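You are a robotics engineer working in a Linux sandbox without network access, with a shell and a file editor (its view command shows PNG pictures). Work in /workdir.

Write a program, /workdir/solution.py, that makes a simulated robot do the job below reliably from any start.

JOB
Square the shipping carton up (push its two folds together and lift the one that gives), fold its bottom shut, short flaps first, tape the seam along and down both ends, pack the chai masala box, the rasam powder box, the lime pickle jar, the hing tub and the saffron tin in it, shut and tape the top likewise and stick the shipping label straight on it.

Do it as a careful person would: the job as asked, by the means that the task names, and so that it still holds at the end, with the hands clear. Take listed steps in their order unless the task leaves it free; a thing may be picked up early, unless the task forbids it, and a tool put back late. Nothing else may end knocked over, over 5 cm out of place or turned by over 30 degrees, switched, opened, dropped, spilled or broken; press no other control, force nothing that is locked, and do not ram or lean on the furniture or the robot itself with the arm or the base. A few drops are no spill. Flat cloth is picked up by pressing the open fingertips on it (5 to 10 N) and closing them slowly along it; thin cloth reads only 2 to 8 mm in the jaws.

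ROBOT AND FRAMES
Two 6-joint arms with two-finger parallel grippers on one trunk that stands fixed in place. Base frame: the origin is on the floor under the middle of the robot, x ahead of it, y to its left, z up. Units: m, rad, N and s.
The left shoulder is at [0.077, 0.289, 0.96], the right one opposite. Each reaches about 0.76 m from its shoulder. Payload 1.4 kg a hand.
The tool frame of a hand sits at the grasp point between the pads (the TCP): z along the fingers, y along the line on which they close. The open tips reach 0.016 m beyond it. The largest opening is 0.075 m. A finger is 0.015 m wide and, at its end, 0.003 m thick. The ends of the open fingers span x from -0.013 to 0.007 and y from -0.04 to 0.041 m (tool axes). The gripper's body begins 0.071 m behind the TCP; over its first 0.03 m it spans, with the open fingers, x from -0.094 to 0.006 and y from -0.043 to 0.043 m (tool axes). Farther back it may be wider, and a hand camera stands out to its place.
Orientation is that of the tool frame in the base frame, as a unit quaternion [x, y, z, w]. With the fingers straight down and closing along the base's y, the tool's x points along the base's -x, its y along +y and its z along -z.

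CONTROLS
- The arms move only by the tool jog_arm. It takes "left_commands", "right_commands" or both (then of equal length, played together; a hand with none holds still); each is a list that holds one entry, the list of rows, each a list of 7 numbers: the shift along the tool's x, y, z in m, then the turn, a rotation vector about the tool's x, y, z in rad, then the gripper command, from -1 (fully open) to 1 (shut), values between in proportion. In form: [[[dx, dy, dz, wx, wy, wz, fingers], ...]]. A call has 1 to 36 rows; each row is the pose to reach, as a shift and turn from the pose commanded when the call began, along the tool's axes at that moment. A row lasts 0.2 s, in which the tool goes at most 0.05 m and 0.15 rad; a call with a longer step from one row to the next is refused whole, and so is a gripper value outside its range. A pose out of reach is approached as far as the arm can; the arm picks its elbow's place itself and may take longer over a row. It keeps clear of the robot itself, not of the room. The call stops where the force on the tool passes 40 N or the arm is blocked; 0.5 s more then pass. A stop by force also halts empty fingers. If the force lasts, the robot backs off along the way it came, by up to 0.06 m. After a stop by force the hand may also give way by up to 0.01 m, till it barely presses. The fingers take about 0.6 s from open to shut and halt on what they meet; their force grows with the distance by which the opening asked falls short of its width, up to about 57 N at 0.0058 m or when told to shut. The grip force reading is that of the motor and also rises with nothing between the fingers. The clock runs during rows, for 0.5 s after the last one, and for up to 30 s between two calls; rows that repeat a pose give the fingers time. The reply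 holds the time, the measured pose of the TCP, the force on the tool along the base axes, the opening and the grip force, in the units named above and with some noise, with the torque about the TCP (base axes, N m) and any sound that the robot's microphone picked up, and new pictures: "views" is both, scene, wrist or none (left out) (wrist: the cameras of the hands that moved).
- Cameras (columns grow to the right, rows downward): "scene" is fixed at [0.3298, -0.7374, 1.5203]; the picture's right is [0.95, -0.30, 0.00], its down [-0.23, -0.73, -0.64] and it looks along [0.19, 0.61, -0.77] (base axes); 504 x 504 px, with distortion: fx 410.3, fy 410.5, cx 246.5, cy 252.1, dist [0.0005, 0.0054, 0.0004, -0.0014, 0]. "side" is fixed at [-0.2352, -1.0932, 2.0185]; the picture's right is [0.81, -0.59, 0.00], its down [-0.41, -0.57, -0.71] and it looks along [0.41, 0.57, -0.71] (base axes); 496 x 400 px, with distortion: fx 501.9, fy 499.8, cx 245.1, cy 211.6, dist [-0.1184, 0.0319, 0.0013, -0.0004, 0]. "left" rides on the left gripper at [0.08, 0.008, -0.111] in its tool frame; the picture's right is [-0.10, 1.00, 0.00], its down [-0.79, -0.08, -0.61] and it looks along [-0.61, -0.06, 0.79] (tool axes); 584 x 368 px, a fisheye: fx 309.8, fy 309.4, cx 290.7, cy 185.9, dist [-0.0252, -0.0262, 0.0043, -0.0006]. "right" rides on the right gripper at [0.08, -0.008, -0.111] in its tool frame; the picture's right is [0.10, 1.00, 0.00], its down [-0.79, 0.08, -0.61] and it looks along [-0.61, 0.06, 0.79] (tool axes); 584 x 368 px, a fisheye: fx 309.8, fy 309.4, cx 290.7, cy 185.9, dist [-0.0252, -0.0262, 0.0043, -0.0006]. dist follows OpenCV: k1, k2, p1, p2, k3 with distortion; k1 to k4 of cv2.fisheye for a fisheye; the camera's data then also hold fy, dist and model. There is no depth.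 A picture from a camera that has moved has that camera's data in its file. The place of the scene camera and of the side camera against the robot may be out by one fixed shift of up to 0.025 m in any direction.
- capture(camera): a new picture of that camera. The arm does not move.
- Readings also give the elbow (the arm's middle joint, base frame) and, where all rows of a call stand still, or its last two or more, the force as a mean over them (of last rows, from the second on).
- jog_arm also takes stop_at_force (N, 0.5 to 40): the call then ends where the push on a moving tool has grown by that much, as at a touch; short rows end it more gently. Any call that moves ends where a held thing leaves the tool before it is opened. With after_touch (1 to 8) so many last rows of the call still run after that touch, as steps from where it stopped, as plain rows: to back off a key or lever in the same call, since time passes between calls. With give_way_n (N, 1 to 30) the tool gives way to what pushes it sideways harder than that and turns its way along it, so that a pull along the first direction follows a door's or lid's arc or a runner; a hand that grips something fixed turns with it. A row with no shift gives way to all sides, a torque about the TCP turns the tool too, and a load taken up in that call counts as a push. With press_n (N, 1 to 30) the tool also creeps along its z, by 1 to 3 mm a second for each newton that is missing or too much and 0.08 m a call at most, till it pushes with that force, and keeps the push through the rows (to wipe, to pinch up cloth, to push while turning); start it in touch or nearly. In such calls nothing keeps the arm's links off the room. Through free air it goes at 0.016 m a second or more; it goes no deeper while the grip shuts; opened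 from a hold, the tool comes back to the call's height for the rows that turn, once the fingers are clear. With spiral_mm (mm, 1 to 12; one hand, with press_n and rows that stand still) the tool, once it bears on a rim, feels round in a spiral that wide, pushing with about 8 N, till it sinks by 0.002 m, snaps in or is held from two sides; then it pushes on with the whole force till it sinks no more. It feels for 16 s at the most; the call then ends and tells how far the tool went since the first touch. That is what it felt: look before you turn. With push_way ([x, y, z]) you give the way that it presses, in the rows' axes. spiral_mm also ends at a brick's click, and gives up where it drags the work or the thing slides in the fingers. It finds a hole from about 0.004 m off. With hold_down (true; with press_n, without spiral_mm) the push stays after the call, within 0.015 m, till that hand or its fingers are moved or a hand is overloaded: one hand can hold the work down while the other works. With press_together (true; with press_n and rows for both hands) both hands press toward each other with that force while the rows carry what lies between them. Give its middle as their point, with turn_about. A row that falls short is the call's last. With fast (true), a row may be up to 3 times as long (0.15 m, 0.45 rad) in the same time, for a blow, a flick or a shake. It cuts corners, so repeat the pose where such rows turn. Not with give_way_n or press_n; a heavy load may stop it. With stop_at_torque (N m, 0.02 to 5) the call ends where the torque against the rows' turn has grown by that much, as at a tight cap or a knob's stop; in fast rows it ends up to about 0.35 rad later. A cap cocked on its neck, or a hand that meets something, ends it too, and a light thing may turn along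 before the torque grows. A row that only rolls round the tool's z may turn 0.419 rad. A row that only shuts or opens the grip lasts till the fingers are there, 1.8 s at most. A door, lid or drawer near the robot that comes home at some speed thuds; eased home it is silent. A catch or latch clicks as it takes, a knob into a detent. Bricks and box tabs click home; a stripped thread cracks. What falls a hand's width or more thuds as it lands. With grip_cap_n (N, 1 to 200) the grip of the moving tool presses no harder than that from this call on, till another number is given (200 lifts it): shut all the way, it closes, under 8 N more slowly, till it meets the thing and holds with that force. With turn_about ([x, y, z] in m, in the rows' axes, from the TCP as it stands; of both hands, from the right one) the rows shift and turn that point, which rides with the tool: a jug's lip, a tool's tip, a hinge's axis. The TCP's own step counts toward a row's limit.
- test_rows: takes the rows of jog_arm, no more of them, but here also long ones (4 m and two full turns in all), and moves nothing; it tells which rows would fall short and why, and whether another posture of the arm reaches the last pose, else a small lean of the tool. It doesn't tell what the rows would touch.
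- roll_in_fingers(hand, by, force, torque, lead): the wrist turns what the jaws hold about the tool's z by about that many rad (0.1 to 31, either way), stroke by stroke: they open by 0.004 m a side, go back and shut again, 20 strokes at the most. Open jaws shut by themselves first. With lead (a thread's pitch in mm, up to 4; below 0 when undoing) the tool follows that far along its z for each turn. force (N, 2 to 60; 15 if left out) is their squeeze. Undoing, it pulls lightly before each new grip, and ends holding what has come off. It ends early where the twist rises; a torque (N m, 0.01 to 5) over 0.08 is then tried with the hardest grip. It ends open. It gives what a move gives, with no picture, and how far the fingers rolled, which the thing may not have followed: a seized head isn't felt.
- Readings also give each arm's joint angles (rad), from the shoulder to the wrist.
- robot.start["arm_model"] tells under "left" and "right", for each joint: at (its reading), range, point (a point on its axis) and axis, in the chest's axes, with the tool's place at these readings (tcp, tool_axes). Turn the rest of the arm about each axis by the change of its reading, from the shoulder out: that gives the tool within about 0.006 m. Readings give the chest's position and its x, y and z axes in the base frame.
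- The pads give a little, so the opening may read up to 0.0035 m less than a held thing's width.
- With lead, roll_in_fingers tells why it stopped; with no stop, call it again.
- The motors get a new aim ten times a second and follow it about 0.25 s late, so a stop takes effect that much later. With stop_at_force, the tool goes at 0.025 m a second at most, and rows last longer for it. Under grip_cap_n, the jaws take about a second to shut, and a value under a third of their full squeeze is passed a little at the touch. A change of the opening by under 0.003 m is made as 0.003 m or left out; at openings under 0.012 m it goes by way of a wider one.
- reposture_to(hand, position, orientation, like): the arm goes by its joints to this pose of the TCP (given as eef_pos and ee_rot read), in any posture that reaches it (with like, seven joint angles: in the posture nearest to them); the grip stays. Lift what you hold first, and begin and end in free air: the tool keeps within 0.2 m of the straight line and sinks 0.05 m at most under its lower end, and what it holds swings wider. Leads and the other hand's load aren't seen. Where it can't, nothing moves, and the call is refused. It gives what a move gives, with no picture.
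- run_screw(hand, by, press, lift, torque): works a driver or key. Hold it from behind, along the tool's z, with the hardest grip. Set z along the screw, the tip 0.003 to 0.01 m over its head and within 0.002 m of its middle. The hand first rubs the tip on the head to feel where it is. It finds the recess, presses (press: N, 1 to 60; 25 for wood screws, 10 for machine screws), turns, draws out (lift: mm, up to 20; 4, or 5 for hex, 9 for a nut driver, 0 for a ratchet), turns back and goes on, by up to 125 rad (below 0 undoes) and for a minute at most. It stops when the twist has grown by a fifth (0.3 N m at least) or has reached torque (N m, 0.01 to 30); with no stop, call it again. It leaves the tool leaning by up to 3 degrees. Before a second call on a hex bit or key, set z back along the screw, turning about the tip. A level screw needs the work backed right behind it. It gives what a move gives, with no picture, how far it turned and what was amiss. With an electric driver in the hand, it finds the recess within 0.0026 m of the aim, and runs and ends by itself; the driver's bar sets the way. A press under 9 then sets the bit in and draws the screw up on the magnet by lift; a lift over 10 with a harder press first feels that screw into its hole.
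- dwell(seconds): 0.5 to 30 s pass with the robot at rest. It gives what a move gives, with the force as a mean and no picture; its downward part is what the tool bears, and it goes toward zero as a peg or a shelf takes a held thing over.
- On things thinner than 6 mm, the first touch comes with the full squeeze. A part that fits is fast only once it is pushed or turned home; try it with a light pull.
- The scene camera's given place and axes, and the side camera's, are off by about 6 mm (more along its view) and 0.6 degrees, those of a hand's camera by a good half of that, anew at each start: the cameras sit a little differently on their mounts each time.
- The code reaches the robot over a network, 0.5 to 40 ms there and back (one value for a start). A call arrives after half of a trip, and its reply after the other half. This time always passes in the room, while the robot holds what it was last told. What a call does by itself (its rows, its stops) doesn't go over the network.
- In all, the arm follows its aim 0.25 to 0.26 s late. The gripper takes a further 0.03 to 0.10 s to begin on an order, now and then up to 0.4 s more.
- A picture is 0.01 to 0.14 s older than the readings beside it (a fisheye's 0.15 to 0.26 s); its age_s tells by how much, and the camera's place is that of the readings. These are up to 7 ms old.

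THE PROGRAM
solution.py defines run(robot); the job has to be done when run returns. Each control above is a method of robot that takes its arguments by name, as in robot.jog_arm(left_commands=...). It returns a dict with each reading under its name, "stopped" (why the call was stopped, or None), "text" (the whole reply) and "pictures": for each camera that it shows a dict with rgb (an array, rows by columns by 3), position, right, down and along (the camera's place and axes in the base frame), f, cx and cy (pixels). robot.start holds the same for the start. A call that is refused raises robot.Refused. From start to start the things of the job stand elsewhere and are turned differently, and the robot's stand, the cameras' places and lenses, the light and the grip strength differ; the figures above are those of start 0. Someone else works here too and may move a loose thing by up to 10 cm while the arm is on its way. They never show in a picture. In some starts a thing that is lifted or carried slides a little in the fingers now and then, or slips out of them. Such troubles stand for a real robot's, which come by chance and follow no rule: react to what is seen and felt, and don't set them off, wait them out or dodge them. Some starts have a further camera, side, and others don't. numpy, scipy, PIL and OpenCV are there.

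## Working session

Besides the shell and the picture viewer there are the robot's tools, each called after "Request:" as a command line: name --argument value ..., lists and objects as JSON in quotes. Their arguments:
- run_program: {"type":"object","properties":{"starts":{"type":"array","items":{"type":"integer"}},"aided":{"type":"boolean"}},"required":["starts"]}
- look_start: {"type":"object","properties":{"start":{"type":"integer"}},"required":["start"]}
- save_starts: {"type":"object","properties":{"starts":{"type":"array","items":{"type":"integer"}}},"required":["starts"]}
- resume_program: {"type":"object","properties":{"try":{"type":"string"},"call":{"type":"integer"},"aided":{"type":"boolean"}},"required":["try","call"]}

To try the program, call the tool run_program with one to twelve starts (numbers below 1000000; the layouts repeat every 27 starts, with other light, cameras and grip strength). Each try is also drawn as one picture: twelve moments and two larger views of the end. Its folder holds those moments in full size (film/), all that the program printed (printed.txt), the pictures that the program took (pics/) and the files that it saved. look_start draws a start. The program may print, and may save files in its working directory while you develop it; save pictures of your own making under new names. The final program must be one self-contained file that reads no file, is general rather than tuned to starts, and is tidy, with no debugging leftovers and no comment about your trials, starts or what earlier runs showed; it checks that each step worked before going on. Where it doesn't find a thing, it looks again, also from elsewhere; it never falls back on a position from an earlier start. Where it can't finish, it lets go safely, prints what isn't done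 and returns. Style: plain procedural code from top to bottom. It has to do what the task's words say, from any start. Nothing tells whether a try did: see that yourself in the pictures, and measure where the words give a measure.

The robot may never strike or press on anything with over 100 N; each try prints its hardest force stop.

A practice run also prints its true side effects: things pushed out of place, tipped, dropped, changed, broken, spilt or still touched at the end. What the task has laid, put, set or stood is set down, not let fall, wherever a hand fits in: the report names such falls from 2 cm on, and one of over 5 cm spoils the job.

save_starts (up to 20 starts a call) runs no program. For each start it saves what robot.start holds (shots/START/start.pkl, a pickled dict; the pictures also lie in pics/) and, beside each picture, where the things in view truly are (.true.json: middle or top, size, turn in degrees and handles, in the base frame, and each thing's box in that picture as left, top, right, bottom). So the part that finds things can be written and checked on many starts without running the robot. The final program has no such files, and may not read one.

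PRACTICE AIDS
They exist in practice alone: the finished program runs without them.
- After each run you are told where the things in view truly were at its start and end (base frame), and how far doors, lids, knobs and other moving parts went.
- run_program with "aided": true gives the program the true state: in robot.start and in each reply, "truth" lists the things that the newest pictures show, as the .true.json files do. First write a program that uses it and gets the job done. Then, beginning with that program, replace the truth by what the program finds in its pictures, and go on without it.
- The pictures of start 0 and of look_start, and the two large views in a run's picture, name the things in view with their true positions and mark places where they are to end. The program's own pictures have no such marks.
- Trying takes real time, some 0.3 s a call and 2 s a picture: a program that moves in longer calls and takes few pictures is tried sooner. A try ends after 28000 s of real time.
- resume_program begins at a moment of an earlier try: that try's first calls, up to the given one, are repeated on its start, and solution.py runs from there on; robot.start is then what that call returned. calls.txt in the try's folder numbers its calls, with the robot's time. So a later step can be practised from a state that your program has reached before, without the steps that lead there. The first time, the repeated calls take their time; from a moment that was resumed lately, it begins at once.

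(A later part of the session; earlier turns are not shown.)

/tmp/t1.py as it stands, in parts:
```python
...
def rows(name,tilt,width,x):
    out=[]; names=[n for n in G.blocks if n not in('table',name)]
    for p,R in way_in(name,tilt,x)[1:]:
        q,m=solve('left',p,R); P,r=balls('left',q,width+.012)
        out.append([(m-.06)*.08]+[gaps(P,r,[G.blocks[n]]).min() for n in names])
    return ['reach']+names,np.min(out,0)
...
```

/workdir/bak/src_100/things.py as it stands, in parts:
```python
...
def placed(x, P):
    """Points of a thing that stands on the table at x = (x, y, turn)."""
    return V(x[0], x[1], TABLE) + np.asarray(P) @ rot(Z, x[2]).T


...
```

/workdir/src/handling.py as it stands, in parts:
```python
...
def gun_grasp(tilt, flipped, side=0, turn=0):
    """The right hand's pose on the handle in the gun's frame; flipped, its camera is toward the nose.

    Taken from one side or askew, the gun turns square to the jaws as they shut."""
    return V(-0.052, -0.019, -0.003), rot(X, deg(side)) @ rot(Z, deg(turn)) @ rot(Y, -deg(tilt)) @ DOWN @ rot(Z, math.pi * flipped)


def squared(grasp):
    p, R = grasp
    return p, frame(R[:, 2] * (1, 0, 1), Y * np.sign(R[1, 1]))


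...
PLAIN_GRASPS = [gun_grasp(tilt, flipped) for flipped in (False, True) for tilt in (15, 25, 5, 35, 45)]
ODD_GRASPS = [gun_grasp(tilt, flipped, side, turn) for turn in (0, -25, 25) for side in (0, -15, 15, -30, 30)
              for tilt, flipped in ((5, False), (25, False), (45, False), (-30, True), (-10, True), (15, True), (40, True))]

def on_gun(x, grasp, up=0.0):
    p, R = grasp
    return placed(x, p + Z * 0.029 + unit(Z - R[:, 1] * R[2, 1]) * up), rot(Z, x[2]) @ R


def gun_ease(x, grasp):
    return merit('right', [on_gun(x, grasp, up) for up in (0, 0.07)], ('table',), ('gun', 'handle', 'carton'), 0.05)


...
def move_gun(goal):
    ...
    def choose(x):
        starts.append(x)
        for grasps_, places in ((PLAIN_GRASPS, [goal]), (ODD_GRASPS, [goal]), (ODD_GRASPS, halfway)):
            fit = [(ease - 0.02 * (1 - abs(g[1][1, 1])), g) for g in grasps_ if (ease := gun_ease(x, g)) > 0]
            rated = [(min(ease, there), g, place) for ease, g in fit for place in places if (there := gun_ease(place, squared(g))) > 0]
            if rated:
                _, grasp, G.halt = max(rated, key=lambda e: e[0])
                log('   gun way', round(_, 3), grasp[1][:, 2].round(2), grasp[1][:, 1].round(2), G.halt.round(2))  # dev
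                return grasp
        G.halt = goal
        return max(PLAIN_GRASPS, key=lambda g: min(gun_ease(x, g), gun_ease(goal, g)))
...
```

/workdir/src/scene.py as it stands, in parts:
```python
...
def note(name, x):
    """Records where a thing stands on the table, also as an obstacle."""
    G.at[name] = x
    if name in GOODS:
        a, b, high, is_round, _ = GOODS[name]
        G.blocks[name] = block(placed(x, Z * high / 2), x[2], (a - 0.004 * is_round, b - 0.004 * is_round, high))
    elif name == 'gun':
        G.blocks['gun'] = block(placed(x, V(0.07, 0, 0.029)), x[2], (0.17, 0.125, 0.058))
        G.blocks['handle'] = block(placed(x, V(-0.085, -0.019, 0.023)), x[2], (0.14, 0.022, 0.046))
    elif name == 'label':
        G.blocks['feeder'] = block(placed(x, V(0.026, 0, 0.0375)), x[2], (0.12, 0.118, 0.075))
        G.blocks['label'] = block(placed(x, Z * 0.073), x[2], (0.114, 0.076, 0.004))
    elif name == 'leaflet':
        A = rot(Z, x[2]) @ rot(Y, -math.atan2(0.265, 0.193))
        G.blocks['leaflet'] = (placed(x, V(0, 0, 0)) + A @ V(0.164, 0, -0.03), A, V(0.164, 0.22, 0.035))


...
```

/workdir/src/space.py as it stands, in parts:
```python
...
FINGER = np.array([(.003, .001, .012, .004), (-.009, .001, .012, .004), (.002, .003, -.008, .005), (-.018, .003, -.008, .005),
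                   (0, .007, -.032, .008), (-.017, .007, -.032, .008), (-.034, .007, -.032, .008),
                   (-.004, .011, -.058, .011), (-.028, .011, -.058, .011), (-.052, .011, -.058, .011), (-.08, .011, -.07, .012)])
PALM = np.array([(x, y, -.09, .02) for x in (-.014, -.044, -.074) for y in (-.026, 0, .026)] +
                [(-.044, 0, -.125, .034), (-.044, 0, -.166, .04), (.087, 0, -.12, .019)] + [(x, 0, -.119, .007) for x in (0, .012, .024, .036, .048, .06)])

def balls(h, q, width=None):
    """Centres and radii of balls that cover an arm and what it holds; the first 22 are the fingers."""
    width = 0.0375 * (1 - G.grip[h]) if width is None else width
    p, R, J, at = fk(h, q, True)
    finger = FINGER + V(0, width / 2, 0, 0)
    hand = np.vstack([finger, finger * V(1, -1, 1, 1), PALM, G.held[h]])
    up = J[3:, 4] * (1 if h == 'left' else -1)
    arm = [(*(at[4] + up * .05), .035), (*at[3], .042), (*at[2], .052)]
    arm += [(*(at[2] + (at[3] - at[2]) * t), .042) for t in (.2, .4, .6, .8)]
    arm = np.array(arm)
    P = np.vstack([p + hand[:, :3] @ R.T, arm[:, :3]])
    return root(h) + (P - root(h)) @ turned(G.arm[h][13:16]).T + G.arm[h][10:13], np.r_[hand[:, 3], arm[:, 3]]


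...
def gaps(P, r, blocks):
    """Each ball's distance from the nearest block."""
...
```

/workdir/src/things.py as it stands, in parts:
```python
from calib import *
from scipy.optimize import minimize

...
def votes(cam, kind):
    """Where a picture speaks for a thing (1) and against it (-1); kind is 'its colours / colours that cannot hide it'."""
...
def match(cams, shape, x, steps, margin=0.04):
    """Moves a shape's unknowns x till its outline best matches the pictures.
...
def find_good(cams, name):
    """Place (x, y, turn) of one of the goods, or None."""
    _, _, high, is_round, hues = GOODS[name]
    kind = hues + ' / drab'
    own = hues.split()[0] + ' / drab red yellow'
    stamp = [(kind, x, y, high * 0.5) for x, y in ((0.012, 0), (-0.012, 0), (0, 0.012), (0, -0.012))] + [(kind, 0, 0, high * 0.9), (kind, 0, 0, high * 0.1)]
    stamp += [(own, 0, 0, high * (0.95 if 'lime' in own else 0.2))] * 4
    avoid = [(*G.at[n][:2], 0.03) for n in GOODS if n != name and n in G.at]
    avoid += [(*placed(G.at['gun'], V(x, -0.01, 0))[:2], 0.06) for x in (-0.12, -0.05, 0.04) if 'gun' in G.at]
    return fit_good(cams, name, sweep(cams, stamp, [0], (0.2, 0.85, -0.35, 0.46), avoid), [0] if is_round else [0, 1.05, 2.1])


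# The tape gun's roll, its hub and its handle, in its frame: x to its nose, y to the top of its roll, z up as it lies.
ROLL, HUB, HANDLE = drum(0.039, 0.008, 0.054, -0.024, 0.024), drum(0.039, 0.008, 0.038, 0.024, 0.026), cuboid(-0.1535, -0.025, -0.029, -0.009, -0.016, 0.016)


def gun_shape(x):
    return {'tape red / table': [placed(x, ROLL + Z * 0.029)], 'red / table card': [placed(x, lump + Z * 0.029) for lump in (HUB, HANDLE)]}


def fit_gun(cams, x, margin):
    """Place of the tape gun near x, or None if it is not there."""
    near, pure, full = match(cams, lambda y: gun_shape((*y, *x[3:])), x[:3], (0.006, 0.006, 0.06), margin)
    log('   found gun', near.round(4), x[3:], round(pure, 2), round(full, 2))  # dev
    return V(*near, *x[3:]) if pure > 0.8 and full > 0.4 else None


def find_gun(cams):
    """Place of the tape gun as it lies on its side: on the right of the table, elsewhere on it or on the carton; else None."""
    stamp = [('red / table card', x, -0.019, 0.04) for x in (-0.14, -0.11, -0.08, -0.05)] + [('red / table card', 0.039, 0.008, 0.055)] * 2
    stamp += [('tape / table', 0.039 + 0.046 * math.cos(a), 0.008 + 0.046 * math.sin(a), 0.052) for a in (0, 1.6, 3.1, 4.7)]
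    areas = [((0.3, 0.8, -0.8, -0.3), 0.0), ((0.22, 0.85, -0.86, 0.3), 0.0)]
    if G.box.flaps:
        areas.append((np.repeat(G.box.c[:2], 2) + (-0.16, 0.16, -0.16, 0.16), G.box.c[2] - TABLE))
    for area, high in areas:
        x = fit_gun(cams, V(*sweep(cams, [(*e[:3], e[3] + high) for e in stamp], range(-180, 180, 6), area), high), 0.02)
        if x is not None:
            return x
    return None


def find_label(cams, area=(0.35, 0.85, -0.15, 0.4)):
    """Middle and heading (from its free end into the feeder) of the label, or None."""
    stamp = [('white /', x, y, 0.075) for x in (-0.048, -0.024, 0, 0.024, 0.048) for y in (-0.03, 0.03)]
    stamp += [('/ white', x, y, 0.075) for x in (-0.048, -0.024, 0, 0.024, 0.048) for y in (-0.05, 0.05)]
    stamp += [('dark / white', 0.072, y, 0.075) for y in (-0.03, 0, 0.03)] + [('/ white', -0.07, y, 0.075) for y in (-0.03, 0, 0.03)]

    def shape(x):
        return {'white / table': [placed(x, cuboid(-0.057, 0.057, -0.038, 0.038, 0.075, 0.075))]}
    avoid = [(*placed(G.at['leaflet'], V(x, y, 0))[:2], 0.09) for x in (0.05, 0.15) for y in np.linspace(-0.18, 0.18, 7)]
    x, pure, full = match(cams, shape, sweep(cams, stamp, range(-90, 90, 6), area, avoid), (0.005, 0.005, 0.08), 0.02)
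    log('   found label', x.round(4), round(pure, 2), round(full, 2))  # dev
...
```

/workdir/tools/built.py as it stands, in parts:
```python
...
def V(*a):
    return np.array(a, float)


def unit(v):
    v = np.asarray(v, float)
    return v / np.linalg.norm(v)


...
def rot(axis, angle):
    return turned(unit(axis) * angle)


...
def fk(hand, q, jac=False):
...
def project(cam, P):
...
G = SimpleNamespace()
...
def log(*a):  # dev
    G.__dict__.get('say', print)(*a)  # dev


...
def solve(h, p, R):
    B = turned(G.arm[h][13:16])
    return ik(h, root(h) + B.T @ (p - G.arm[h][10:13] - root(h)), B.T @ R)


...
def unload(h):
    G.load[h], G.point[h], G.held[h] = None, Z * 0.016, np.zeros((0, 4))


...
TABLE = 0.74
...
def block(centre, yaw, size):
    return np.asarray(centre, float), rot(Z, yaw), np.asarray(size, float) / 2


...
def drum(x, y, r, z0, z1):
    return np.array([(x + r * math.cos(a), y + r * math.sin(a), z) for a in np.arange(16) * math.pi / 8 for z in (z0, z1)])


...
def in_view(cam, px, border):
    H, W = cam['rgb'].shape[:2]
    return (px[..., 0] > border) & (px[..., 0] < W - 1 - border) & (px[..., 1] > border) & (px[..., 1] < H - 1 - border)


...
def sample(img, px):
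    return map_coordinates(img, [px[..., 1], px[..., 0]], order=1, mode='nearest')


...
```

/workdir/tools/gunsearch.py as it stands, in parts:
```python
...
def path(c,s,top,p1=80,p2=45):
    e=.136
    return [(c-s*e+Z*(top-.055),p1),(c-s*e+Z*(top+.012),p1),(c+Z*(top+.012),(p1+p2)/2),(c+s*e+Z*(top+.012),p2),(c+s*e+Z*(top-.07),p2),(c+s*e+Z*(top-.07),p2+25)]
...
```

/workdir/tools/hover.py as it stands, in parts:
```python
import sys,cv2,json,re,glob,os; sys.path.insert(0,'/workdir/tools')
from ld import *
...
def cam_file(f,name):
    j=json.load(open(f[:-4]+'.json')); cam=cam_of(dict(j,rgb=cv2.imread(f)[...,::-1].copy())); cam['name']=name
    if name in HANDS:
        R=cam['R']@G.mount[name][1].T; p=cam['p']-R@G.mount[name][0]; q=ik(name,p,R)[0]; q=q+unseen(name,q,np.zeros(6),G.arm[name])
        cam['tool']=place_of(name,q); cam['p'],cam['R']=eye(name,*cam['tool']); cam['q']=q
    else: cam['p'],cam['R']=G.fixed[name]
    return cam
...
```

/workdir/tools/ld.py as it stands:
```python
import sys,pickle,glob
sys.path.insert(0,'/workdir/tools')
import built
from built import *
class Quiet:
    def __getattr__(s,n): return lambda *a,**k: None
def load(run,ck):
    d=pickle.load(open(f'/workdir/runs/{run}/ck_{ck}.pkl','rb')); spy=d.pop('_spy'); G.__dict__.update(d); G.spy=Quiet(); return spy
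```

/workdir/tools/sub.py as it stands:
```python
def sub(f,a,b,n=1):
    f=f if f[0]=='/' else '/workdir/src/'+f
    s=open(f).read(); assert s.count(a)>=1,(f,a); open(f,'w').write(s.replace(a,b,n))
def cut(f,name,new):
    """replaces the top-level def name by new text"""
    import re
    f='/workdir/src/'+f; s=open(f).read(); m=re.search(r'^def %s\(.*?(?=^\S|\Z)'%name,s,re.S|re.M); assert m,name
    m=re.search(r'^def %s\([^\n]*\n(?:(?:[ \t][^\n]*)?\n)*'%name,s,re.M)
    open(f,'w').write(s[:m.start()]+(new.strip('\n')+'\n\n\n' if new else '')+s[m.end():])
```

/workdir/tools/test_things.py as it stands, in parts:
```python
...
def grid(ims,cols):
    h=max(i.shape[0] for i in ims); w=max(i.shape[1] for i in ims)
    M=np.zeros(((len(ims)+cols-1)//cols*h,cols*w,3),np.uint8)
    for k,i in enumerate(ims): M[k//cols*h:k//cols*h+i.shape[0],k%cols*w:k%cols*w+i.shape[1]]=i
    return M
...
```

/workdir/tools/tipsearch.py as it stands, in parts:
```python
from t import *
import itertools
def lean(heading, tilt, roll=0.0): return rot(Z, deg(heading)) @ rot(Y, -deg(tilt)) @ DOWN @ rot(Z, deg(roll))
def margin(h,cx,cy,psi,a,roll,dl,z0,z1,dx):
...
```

View /workdir/v/a.png

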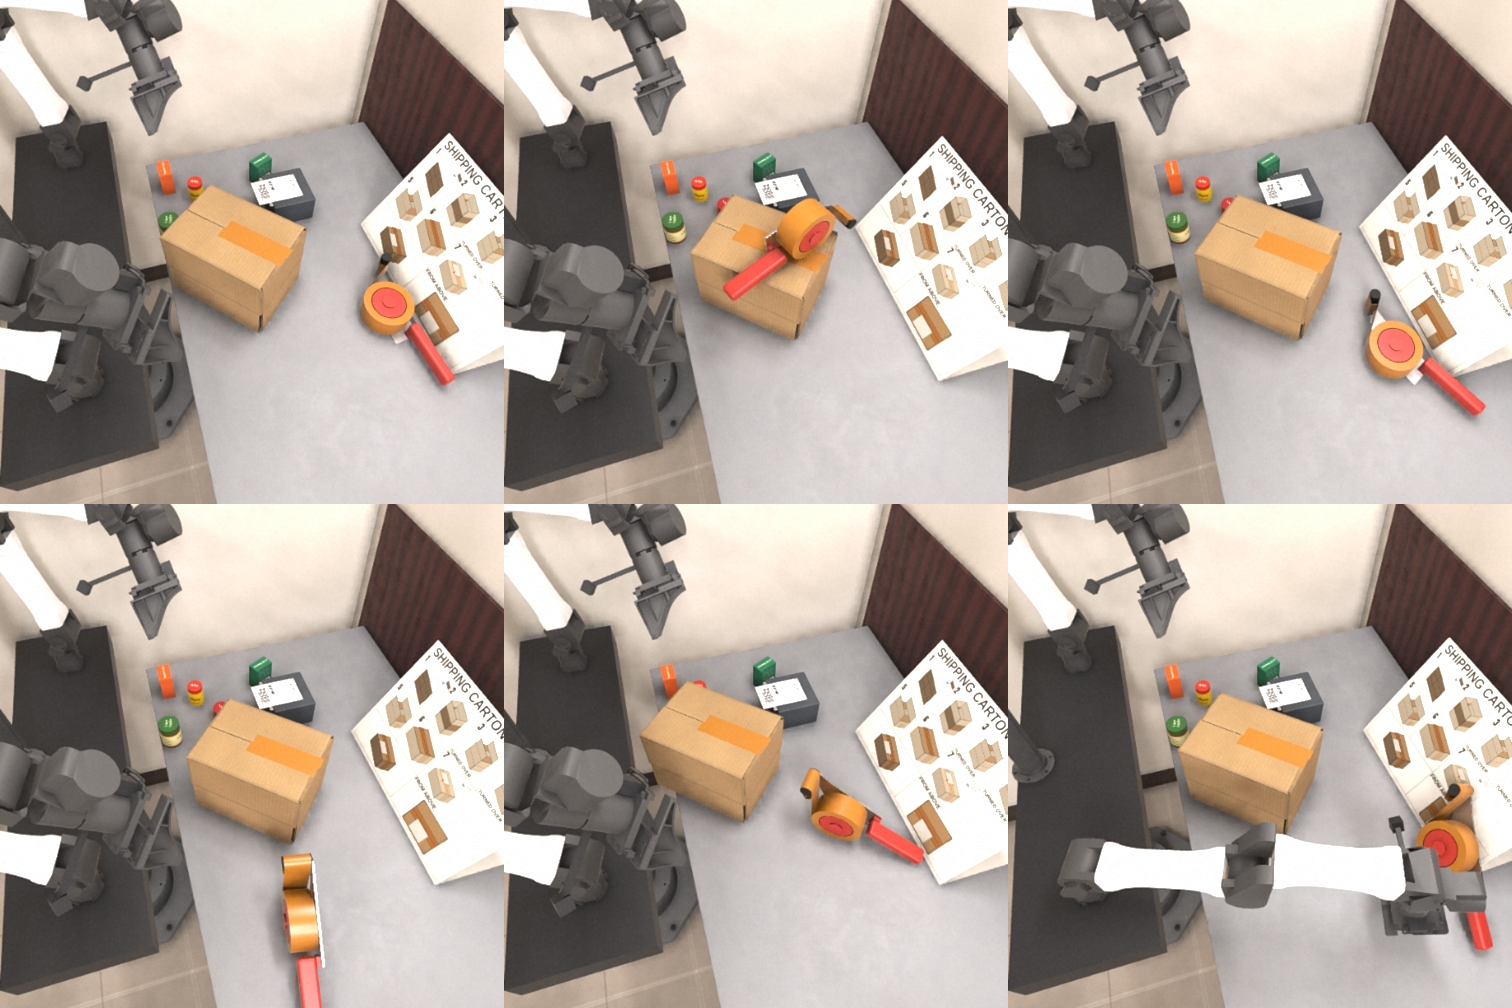

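```bash
cd /workdir; cat > /tmp/e5.py <<'EOF'
import sys; sys.path.insert(0,'/workdir/tools')
from sub import *
cut('things.py','gun_shape','''def gun_frame(x):
    """Origin and axes of the gun at x = (x, y, turn) as it lies flat on the table, or at x = (x, y, turn, height, pitch, roll)."""
    high, pitch, roll = x[3:] if len(x) > 3 else (0, 0, 0)
    return V(x[0], x[1], TABLE + 0.029 + high), rot(Z, x[2]) @ rot(Y, pitch) @ rot(X, roll)


def gun_shape(x):
    p, A = gun_frame(x)
    return {'tape red / table': [p + ROLL @ A.T], 'red / table card': [p + HUB @ A.T, p + HANDLE @ A.T]}
''')
cut('things.py','fit_gun','''def fit_gun(cams, x, margin):
    """Place of the tape gun near x, or None if it is not there."""
    x, pure, full = match(cams, gun_shape, x, (0.006, 0.006, 0.06, 0.006, 0.06, 0.15)[:len(x)], margin)
    log('   found gun', x.round(3), round(pure, 2), round(full, 2))  # dev
    if len(x) > 3 and x[3] < 0.015 and gun_frame(x)[1][2, 2] > 0.94:
        return fit_gun(cams, x[:3], margin)
    return x if pure > (0.8 if len(x) == 3 else 0.65) and full > 0.4 else None
''')
cut('things.py','find_gun','''def find_gun(cams):
    """Place of the tape gun however it lies or stands, or None; first its handle, hub and roll are sought in a grid of colours in space."""
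    cell, size = 0.01, V(72, 120, 40).astype(int)
    P = V(0.18, -0.9, TABLE - 0.01) + cell * np.moveaxis(np.indices(size), 0, -1)
    red, roll = np.zeros((2, *size), np.float32)
    for cam in cams:
        px = project(cam, P)
        shown = in_view(cam, px, 2) & ((P - cam['p']) @ cam['R'][:, 2] > 0.05)
        red += shown * sample(votes(cam, 'red / table'), px)
        roll += shown * sample(votes(cam, 'tape red / table'), px)
    middle, ring = V(-0.09, -0.019, 0), drum(0, 0, 1, 0, 0)[::8]
    stamp = [(red, X * x) for x in (-0.055, -0.03, 0, 0.03, 0.055)]
    stamp += [(grid, V(0.039, 0.008, z) + d * r - middle) for d in ring for grid, r, z in ((red, 0.024, 0.025), (roll, 0.047, -0.008))]
    at = np.array(np.unravel_index(np.argsort(-red, None)[:800], size))
    best = (-np.inf, None)
    for angles in np.radians(list(itertools.product(range(0, 360, 10), range(-60, 61, 12), range(-120, 121, 30)))):
        A = gun_frame(V(0, 0, angles[0], 0, *angles[1:]))[1]
        score = sum(grid.ravel()[np.ravel_multi_index(at + np.round(A @ d / cell).astype(int)[:, None], size, 'clip')] for grid, d in stamp)
        if score.max() > best[0]:
            p = P[tuple(at[:, score.argmax()])] - A @ middle
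            best = (score.max(), V(p[0], p[1], angles[0], p[2] - TABLE - 0.029, *angles[1:]))
    log('   hunt', round(best[0], 1), best[1].round(2))  # dev
    return fit_gun(cams, best[1], 0.03)
''')
sub('things.py',"from scipy.optimize import minimize","import itertools\nfrom scipy.optimize import minimize")
sub('things.py',"placed(G.at['gun'], V(x, -0.01, 0))","placed(G.at['gun'][:3], V(x, -0.01, 0))")
sub('scene.py','''        G.blocks['gun'] = block(placed(x, V(0.07, 0, 0.029)), x[2], (0.17, 0.125, 0.058))
        G.blocks['handle'] = block(placed(x, V(-0.085, -0.019, 0.023)), x[2], (0.14, 0.022, 0.046))
''','''        p, A = gun_frame(x)
        G.blocks['gun'] = (p + A @ V(0.07, 0, 0), A, V(0.085, 0.063, 0.029))
        G.blocks['handle'] = (p + A @ V(-0.085, -0.019, 0), A, V(0.07, 0.011, 0.017))
''')
cut('handling.py','on_gun','''def on_gun(x, grasp, up=0.0):
    (p, R), (at, A) = grasp, gun_frame(x)
    return at + A @ (p + unit(Z - R[:, 1] * R[2, 1]) * up), A @ R
''')
EOF
python3 /tmp/e5.py; python3 tools/build.py; cat > tools/t_gun.py <<'EOF'
import sys,json,glob,os,time; sys.path.insert(0,'/workdir/tools')
from hover import *
def draw(cam,x):
    im=cam['rgb'][...,::-1].copy()
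    for lumps in gun_shape(x).values():
        for l in lumps: cv2.polylines(im,[cv2.convexHull(np.clip(project(cam,l),-3e3,3e3).astype(np.int32))],True,(255,0,0),1)
    c=project(cam,gun_frame(x)[0]).astype(int); im=cv2.copyMakeBorder(im,400,400,400,400,0); c=np.clip(c,-250,700)+400
    return im[c[1]-110:c[1]+110,c[0]-110:c[0]+110]
if __name__=='__main__':
    load('105_start43','x'); G.say=print; rows=[]; out={}
    for n in range(106,112):
        cams=[cam_file(sorted(glob.glob(f'/workdir/runs/{n}_start43/pics/*_{w}.png'))[-1],w) for w in ('right','scene','side')]
        print(n); row=[]
        for cs in (cams,cams[:2]):
            t=time.time(); x=find_gun(cs); print('  ',time.time()-t); out.setdefault(n,x)
            row+=[draw(c,x) if x is not None else np.zeros((220,220,3),np.uint8) for c in cams]
        rows.append(np.hstack(row))
    cv2.imwrite('/workdir/v/a.png',np.vstack(rows)); pickle.dump(out,open('/tmp/landings.pkl','wb'))
EOF
python3 tools/t_gun.py
```

```text
106
   hunt 29.7 [ 0.38 -0.07  2.27  0.22  0.84 -1.57]
   found gun [ 0.373 -0.086  2.356  0.24   0.835 -1.511] 0.98 0.83
   1.4462227821350098
   hunt 19.4 [ 0.42  0.13  0.87 -0.06  0.63 -1.57]
   found gun [ 0.413  0.115  1.018 -0.038  0.533 -1.76 ] 0.79 0.72
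   1.366525411605835
107
   hunt 36.2 [ 0.7  -0.32  1.57 -0.01  0.21  0.52]
   found gun [ 0.709 -0.311  1.667 -0.011  0.007  0.026] 0.99 0.84
   found gun [ 0.702 -0.314  1.666] 0.97 0.82
   1.5009171962738037
   hunt 25.2 [ 0.7  -0.32  1.57 -0.01  0.21  0.52]
   found gun [ 0.708 -0.312  1.672 -0.01   0.002  0.021] 0.99 0.83
   found gun [ 0.701 -0.315  1.67 ] 0.96 0.82
   1.2441284656524658
108
   hunt 35.3 [ 0.51 -0.14  0.7   0.14  0.21  2.09]
   found gun [ 0.48  -0.167  0.554  0.185 -0.076  2.333] 0.92 0.83
   1.3616507053375244
   hunt 25.7 [ 0.51 -0.14  0.7   0.14  0.21  2.09]
   found gun [ 0.481 -0.166  0.557  0.183 -0.075  2.334] 0.93 0.83
   1.2039375305175781
109
   hunt 36.0 [ 0.67 -0.39  2.09  0.    0.    0.  ]
   found gun [ 0.67  -0.394  2.013 -0.005  0.002  0.033] 0.98 0.83
   found gun [ 0.667 -0.395  2.01 ] 0.97 0.8
   1.3094100952148438
   hunt 23.8 [ 0.66 -0.39  1.92  0.    0.    0.  ]
   found gun [ 0.669 -0.394  2.014 -0.005 -0.009  0.021] 0.98 0.83
   found gun [ 0.666 -0.395  2.008] 0.97 0.8
   1.2706398963928223
110
   hunt 21.9 [ 0.41 -0.48  1.75  0.05 -1.05 -2.09]
   found gun [ 0.419 -0.479  1.463  0.007 -0.621 -1.603] 0.98 0.82
   1.317162275314331
   hunt 11.8 [ 0.42  0.12  1.05 -0.05  0.42 -1.57]
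   found gun [ 0.41   0.127  1.065 -0.046  0.561 -1.582] 0.46 0.35
   1.329110860824585
111
   hunt 37.6 [ 0.61 -0.29  2.62  0.   -0.42 -2.09]
   found gun [ 0.603 -0.291  2.496  0.006 -0.404 -1.55 ] 0.97 0.83
   1.4066858291625977
   hunt 25.0 [ 0.61 -0.29  2.62  0.   -0.42 -2.09]
   found gun [ 0.603 -0.291  2.496  0.005 -0.4   -1.567] 0.97 0.84
   1.314021348953247
```

View /workdir/v/a.png

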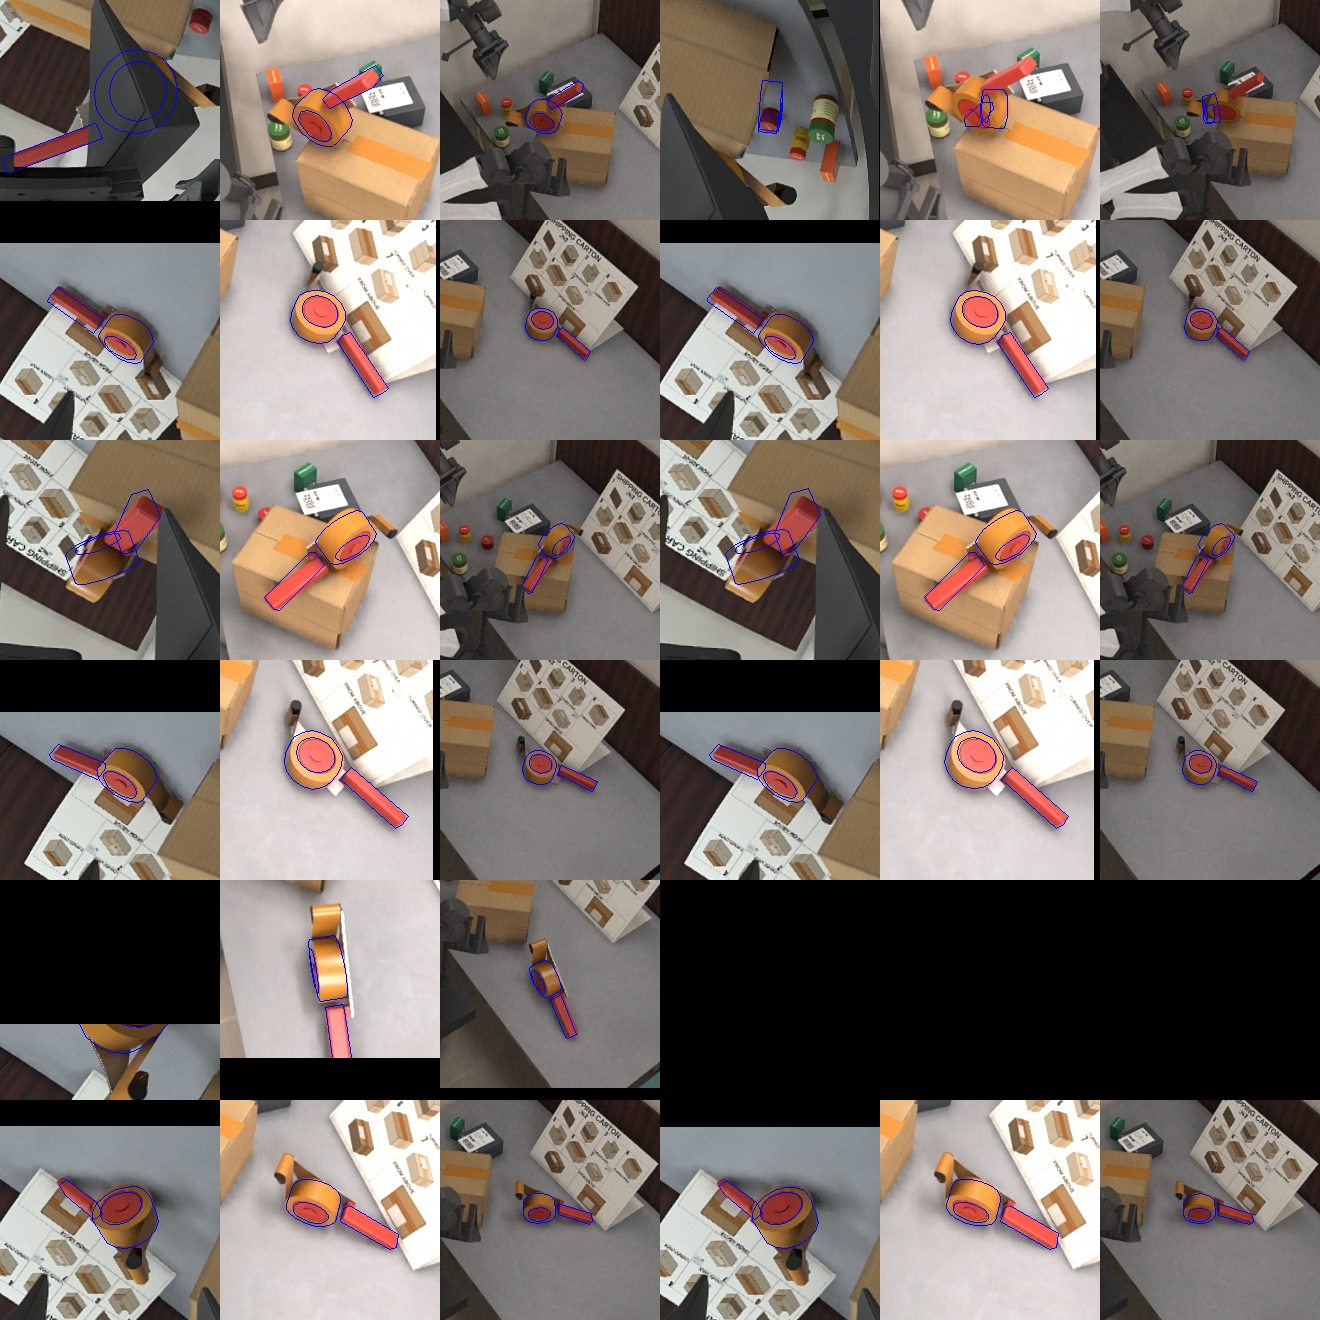

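```bash
cd /workdir; cat > /tmp/e6.py <<'EOF'
import sys; sys.path.insert(0,'/workdir/tools')
from sub import *
cut('things.py','fit_gun','''def fit_gun(cams, x, margin):
    """Place of the tape gun near x, or None if it is not there."""
    starts = [x] if len(x) == 3 else [x + V(0, 0, 0, 0, 0, roll) for roll in (0, -0.6, 0.6)]
    fits = [match(cams, gun_shape, start, (0.006, 0.006, 0.06, 0.008, 0.08, 0.15)[:len(x)], margin) for start in starts]
    x, pure, full = max(fits, key=lambda e: e[1] + e[2])
    log('   found gun', x.round(3), round(pure, 2), round(full, 2))  # dev
    if len(x) > 3 and x[3] < 0.015 and gun_frame(x)[1][2, 2] > 0.94:
        return fit_gun(cams, x[:3], margin)
    return x if pure > 0.82 and full > 0.4 else None
''')
sub('things.py',"    middle, ring = V(-0.09","    red[..., 0] = roll[..., 0] = -len(cams)\n    middle, ring = V(-0.09")
sub('things.py',"    return fit_gun(cams, best[1], 0.03)","    return fit_gun(cams, best[1], 0.03) if best[0] > 1.25 * len(stamp) else None")
sub('things.py',"def gun_frame(x):","""HEAD = block((0.07, 0, 0), 0, (0.17, 0.125, 0.058))


def gun_frame(x):""")
sub('things.py',"-0.016, 0.016)\n\n\nHEAD","-0.016, 0.016)\nHEAD")
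sub('scene.py',"G.blocks['gun'] = (p + A @ V(0.07, 0, 0), A, V(0.085, 0.063, 0.029))","G.blocks['gun'] = (p + A @ HEAD[0], A, HEAD[2])")
sub('space.py','''def balls(h, q, width=None):''','''def hand_balls(width):
    finger = FINGER + V(0, width / 2, 0, 0)
    return np.vstack([finger, finger * V(1, -1, 1, 1), PALM])


def balls(h, q, width=None):''')
sub('space.py','''    width = 0.0375 * (1 - G.grip[h]) if width is None else width
    p, R, J, at = fk(h, q, True)
    finger = FINGER + V(0, width / 2, 0, 0)
    hand = np.vstack([finger, finger * V(1, -1, 1, 1), PALM, G.held[h]])
''','''    p, R, J, at = fk(h, q, True)
    hand = np.vstack([hand_balls(0.0375 * (1 - G.grip[h]) if width is None else width), G.held[h]])
''')
s=open('/workdir/src/handling.py').read(); i=s.index('ODD_GRASPS = ['); j=s.index('def on_gun')
s=s[:i]+'''

def odd_grasps():
    """Grasps for a gun that lies awkwardly: all that keep the hand clear of its head."""
    hand = hand_balls(0.05)
    ways = itertools.product((-45, -30, -15, 0, 15, 30, 45, 60), (False, True), (0, -15, 15, -30, 30, -45, 45), (0, -25, 25))
    return [(p, R) for p, R in (gun_grasp(*way) for way in ways) if gaps(p + hand[:, :3] @ R.T, hand[:, 3], [HEAD]).min() > 0.003]


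'''+s[j:]
s=s.replace("((PLAIN_GRASPS, [goal]), (ODD_GRASPS, [goal]), (ODD_GRASPS, halfway))","((PLAIN_GRASPS, [goal]), (odd_grasps(), [goal]), (odd_grasps(), halfway))")
open('/workdir/src/handling.py','w').write(s)
EOF
python3 /tmp/e6.py; python3 tools/build.py; python3 tools/t_gun.py | grep -v "^   [0-9]"; cat > tools/t_grasp.py <<'EOF'
import sys,time; sys.path.insert(0,'/workdir/tools')
from ld import *
load('105_start43','x'); G.say=print; unload('right'); L=pickle.load(open('/tmp/landings.pkl','rb'))
L[105]=V(.745,-.425,1.36,.024,0,-.87); L[100]=V(.658,-.489,1.375); L[104]=V(.557,-.608,1.4)
O=odd_grasps(); print(len(O),G.table,G.at['leaflet'])
for n,x in L.items():
    t=time.time(); r=sorted(((gun_ease(x,g),i) for i,g in enumerate(O)),reverse=True); ok=[(e,i) for e,i in r if e>0]
    both=[(round(e,3),round(gun_ease(G.rack,squared(O[i])),3),i) for e,i in ok if gun_ease(G.rack,squared(O[i]))>0]
    print(n,x.round(2),'best',round(r[0][0],4),'n',len(ok),len(both),both[:3],f'{time.time()-t:.1f}s')
    if not ok:
        for e,i in r[:2]:
            p,R=on_gun(x,O[i]); q,m=solve('right',p,R); P,rr=balls('right',q,.05); print('     ',round(m,2),R[:,2].round(2),{k:round(gaps(P,rr,[b]).min(),3) for k,b in G.blocks.items() if gaps(P,rr,[b]).min()<.01})
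EOF
python3 tools/t_grasp.py
```

```text
106
   hunt 29.7 [ 0.38 -0.07  2.27  0.22  0.84 -1.57]
   found gun [ 0.373 -0.086  2.349  0.24   0.835 -1.508] 0.98 0.83
   hunt 18.9 [ 0.4  -0.16  4.01  0.42 -0.84  1.57]
   found gun [ 0.371 -0.165  4.265  0.329 -0.188  2.015] 0.86 0.6
107
   hunt 34.9 [ 0.71 -0.31  1.75  0.    0.    0.  ]
   found gun [ 0.709 -0.311  1.66  -0.011  0.014  0.022] 0.99 0.84
   found gun [ 0.701 -0.314  1.67 ] 0.97 0.82
   hunt 23.3 [ 0.71 -0.31  1.75 -0.01  0.    0.  ]
   found gun [ 0.708 -0.312  1.672 -0.01  -0.003  0.022] 0.98 0.83
   found gun [ 0.701 -0.315  1.673] 0.96 0.82
108
   hunt 35.3 [ 0.51 -0.14  0.7   0.14  0.21  2.09]
   found gun [ 0.479 -0.173  0.403  0.188 -0.036  1.548] 0.98 0.85
   hunt 25.7 [ 0.51 -0.14  0.7   0.14  0.21  2.09]
   found gun [ 0.477 -0.174  0.387  0.189 -0.045  1.536] 0.98 0.84
109
   hunt 36.0 [ 0.67 -0.39  2.09  0.    0.    0.  ]
   found gun [ 0.671 -0.394  2.01  -0.006  0.002  0.037] 0.98 0.83
   found gun [ 0.667 -0.395  2.012] 0.97 0.8
   hunt 23.8 [ 0.66 -0.39  1.92  0.    0.    0.  ]
   found gun [ 0.669 -0.394  2.024 -0.004 -0.003  0.044] 0.98 0.83
   found gun [ 0.666 -0.395  2.01 ] 0.97 0.79
110
   hunt 21.4 [ 0.41 -0.54  0.87  0.04  1.05 -2.09]
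   found gun [ 0.41  -0.531  1.05   0.018  1.047 -1.896] 0.92 0.76
   hunt 11.8 [ 0.41 -0.54  0.87  0.04  1.05 -2.09]
111
   hunt 37.4 [ 0.6  -0.29  2.62  0.01 -0.42 -1.57]
   found gun [ 0.604 -0.29   2.494  0.006 -0.406 -1.57 ] 0.97 0.84
   hunt 24.8 [ 0.6  -0.29  2.62  0.01 -0.42 -2.09]
   found gun [ 0.6   -0.294  2.629  0.018 -0.42  -2.382] 0.97 0.87
197 (np.float64(0.24000000000000005), np.float64(0.35600000000000004), np.float64(-0.8379999999999999)) [ 0.72   -0.225  -0.0349]
106 [ 0.37 -0.09  2.35  0.24  0.83 -1.51] best 0.025 n 92 75 [(0.025, np.float64(0.023), 153), (0.025, 0.025, 147), (0.025, np.float64(0.009), 146)] 0.3s
107 [ 0.7  -0.31  1.67] best -0.0064 n 0 0 [] 0.1s
      -0.02 [ 0.51 -0.21 -0.84] {'table': np.float64(-0.002), 'leaflet': np.float64(-0.022)}
      -0.02 [ 0.55  0.7  -0.46] {'table': np.float64(-0.004), 'leaflet': np.float64(-0.021)}
108 [ 0.48 -0.17  0.4   0.19 -0.04  1.55] best -0.0029 n 0 0 [] 0.1s
      0.02 [ 0.48  0.87 -0.05] {'wall right': np.float64(0.004), 'flap right': np.float64(0.003), 'wall near': np.float64(-0.006), 'flap near': np.float64(-0.002)}
      0.06 [0.37 0.93 0.01] {'wall right': np.float64(0.002), 'flap right': np.float64(0.006), 'wall near': np.float64(-0.01), 'flap near': np.float64(0.008)}
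109 [ 0.67 -0.39  2.01] best -0.0035 n 0 0 [] 0.0s
      0.65 [ 0.73  0.06 -0.68] {'table': np.float64(-0.005), 'leaflet': np.float64(-0.004)}
      -0.06 [ 0.62  0.03 -0.78] {'table': np.float64(-0.001), 'leaflet': np.float64(-0.001)}
110 [ 0.41 -0.53  1.05  0.02  1.05 -1.9 ] best 0.025 n 65 44 [(0.025, np.float64(0.003), 195), (0.025, np.float64(0.003), 193), (0.025, np.float64(0.003), 189)] 0.2s
111 [ 0.6  -0.29  2.49  0.01 -0.41 -1.57] best 0.025 n 6 3 [(0.025, np.float64(0.001), 16), (np.float64(0.008), np.float64(0.017), 29), (np.float64(0.008), np.float64(0.003), 11)] 0.1s
105 [ 0.74 -0.42  1.36  0.02  0.   -0.87] best 0.0245 n 38 33 [(np.float64(0.024), np.float64(0.017), 21), (np.float64(0.024), 0.025, 60), (np.float64(0.024), np.float64(0.017), 30)] 0.2s
100 [ 0.66 -0.49  1.38] best 0.025 n 12 9 [(0.025, 0.025, 82), (0.025, 0.025, 66), (0.025, np.float64(0.017), 38)] 0.1s
104 [ 0.56 -0.61  1.4 ] best 0.025 n 10 6 [(0.025, np.float64(0.017), 38), (0.025, np.float64(0.017), 37), (0.025, np.float64(0.017), 36)] 0.1s
```

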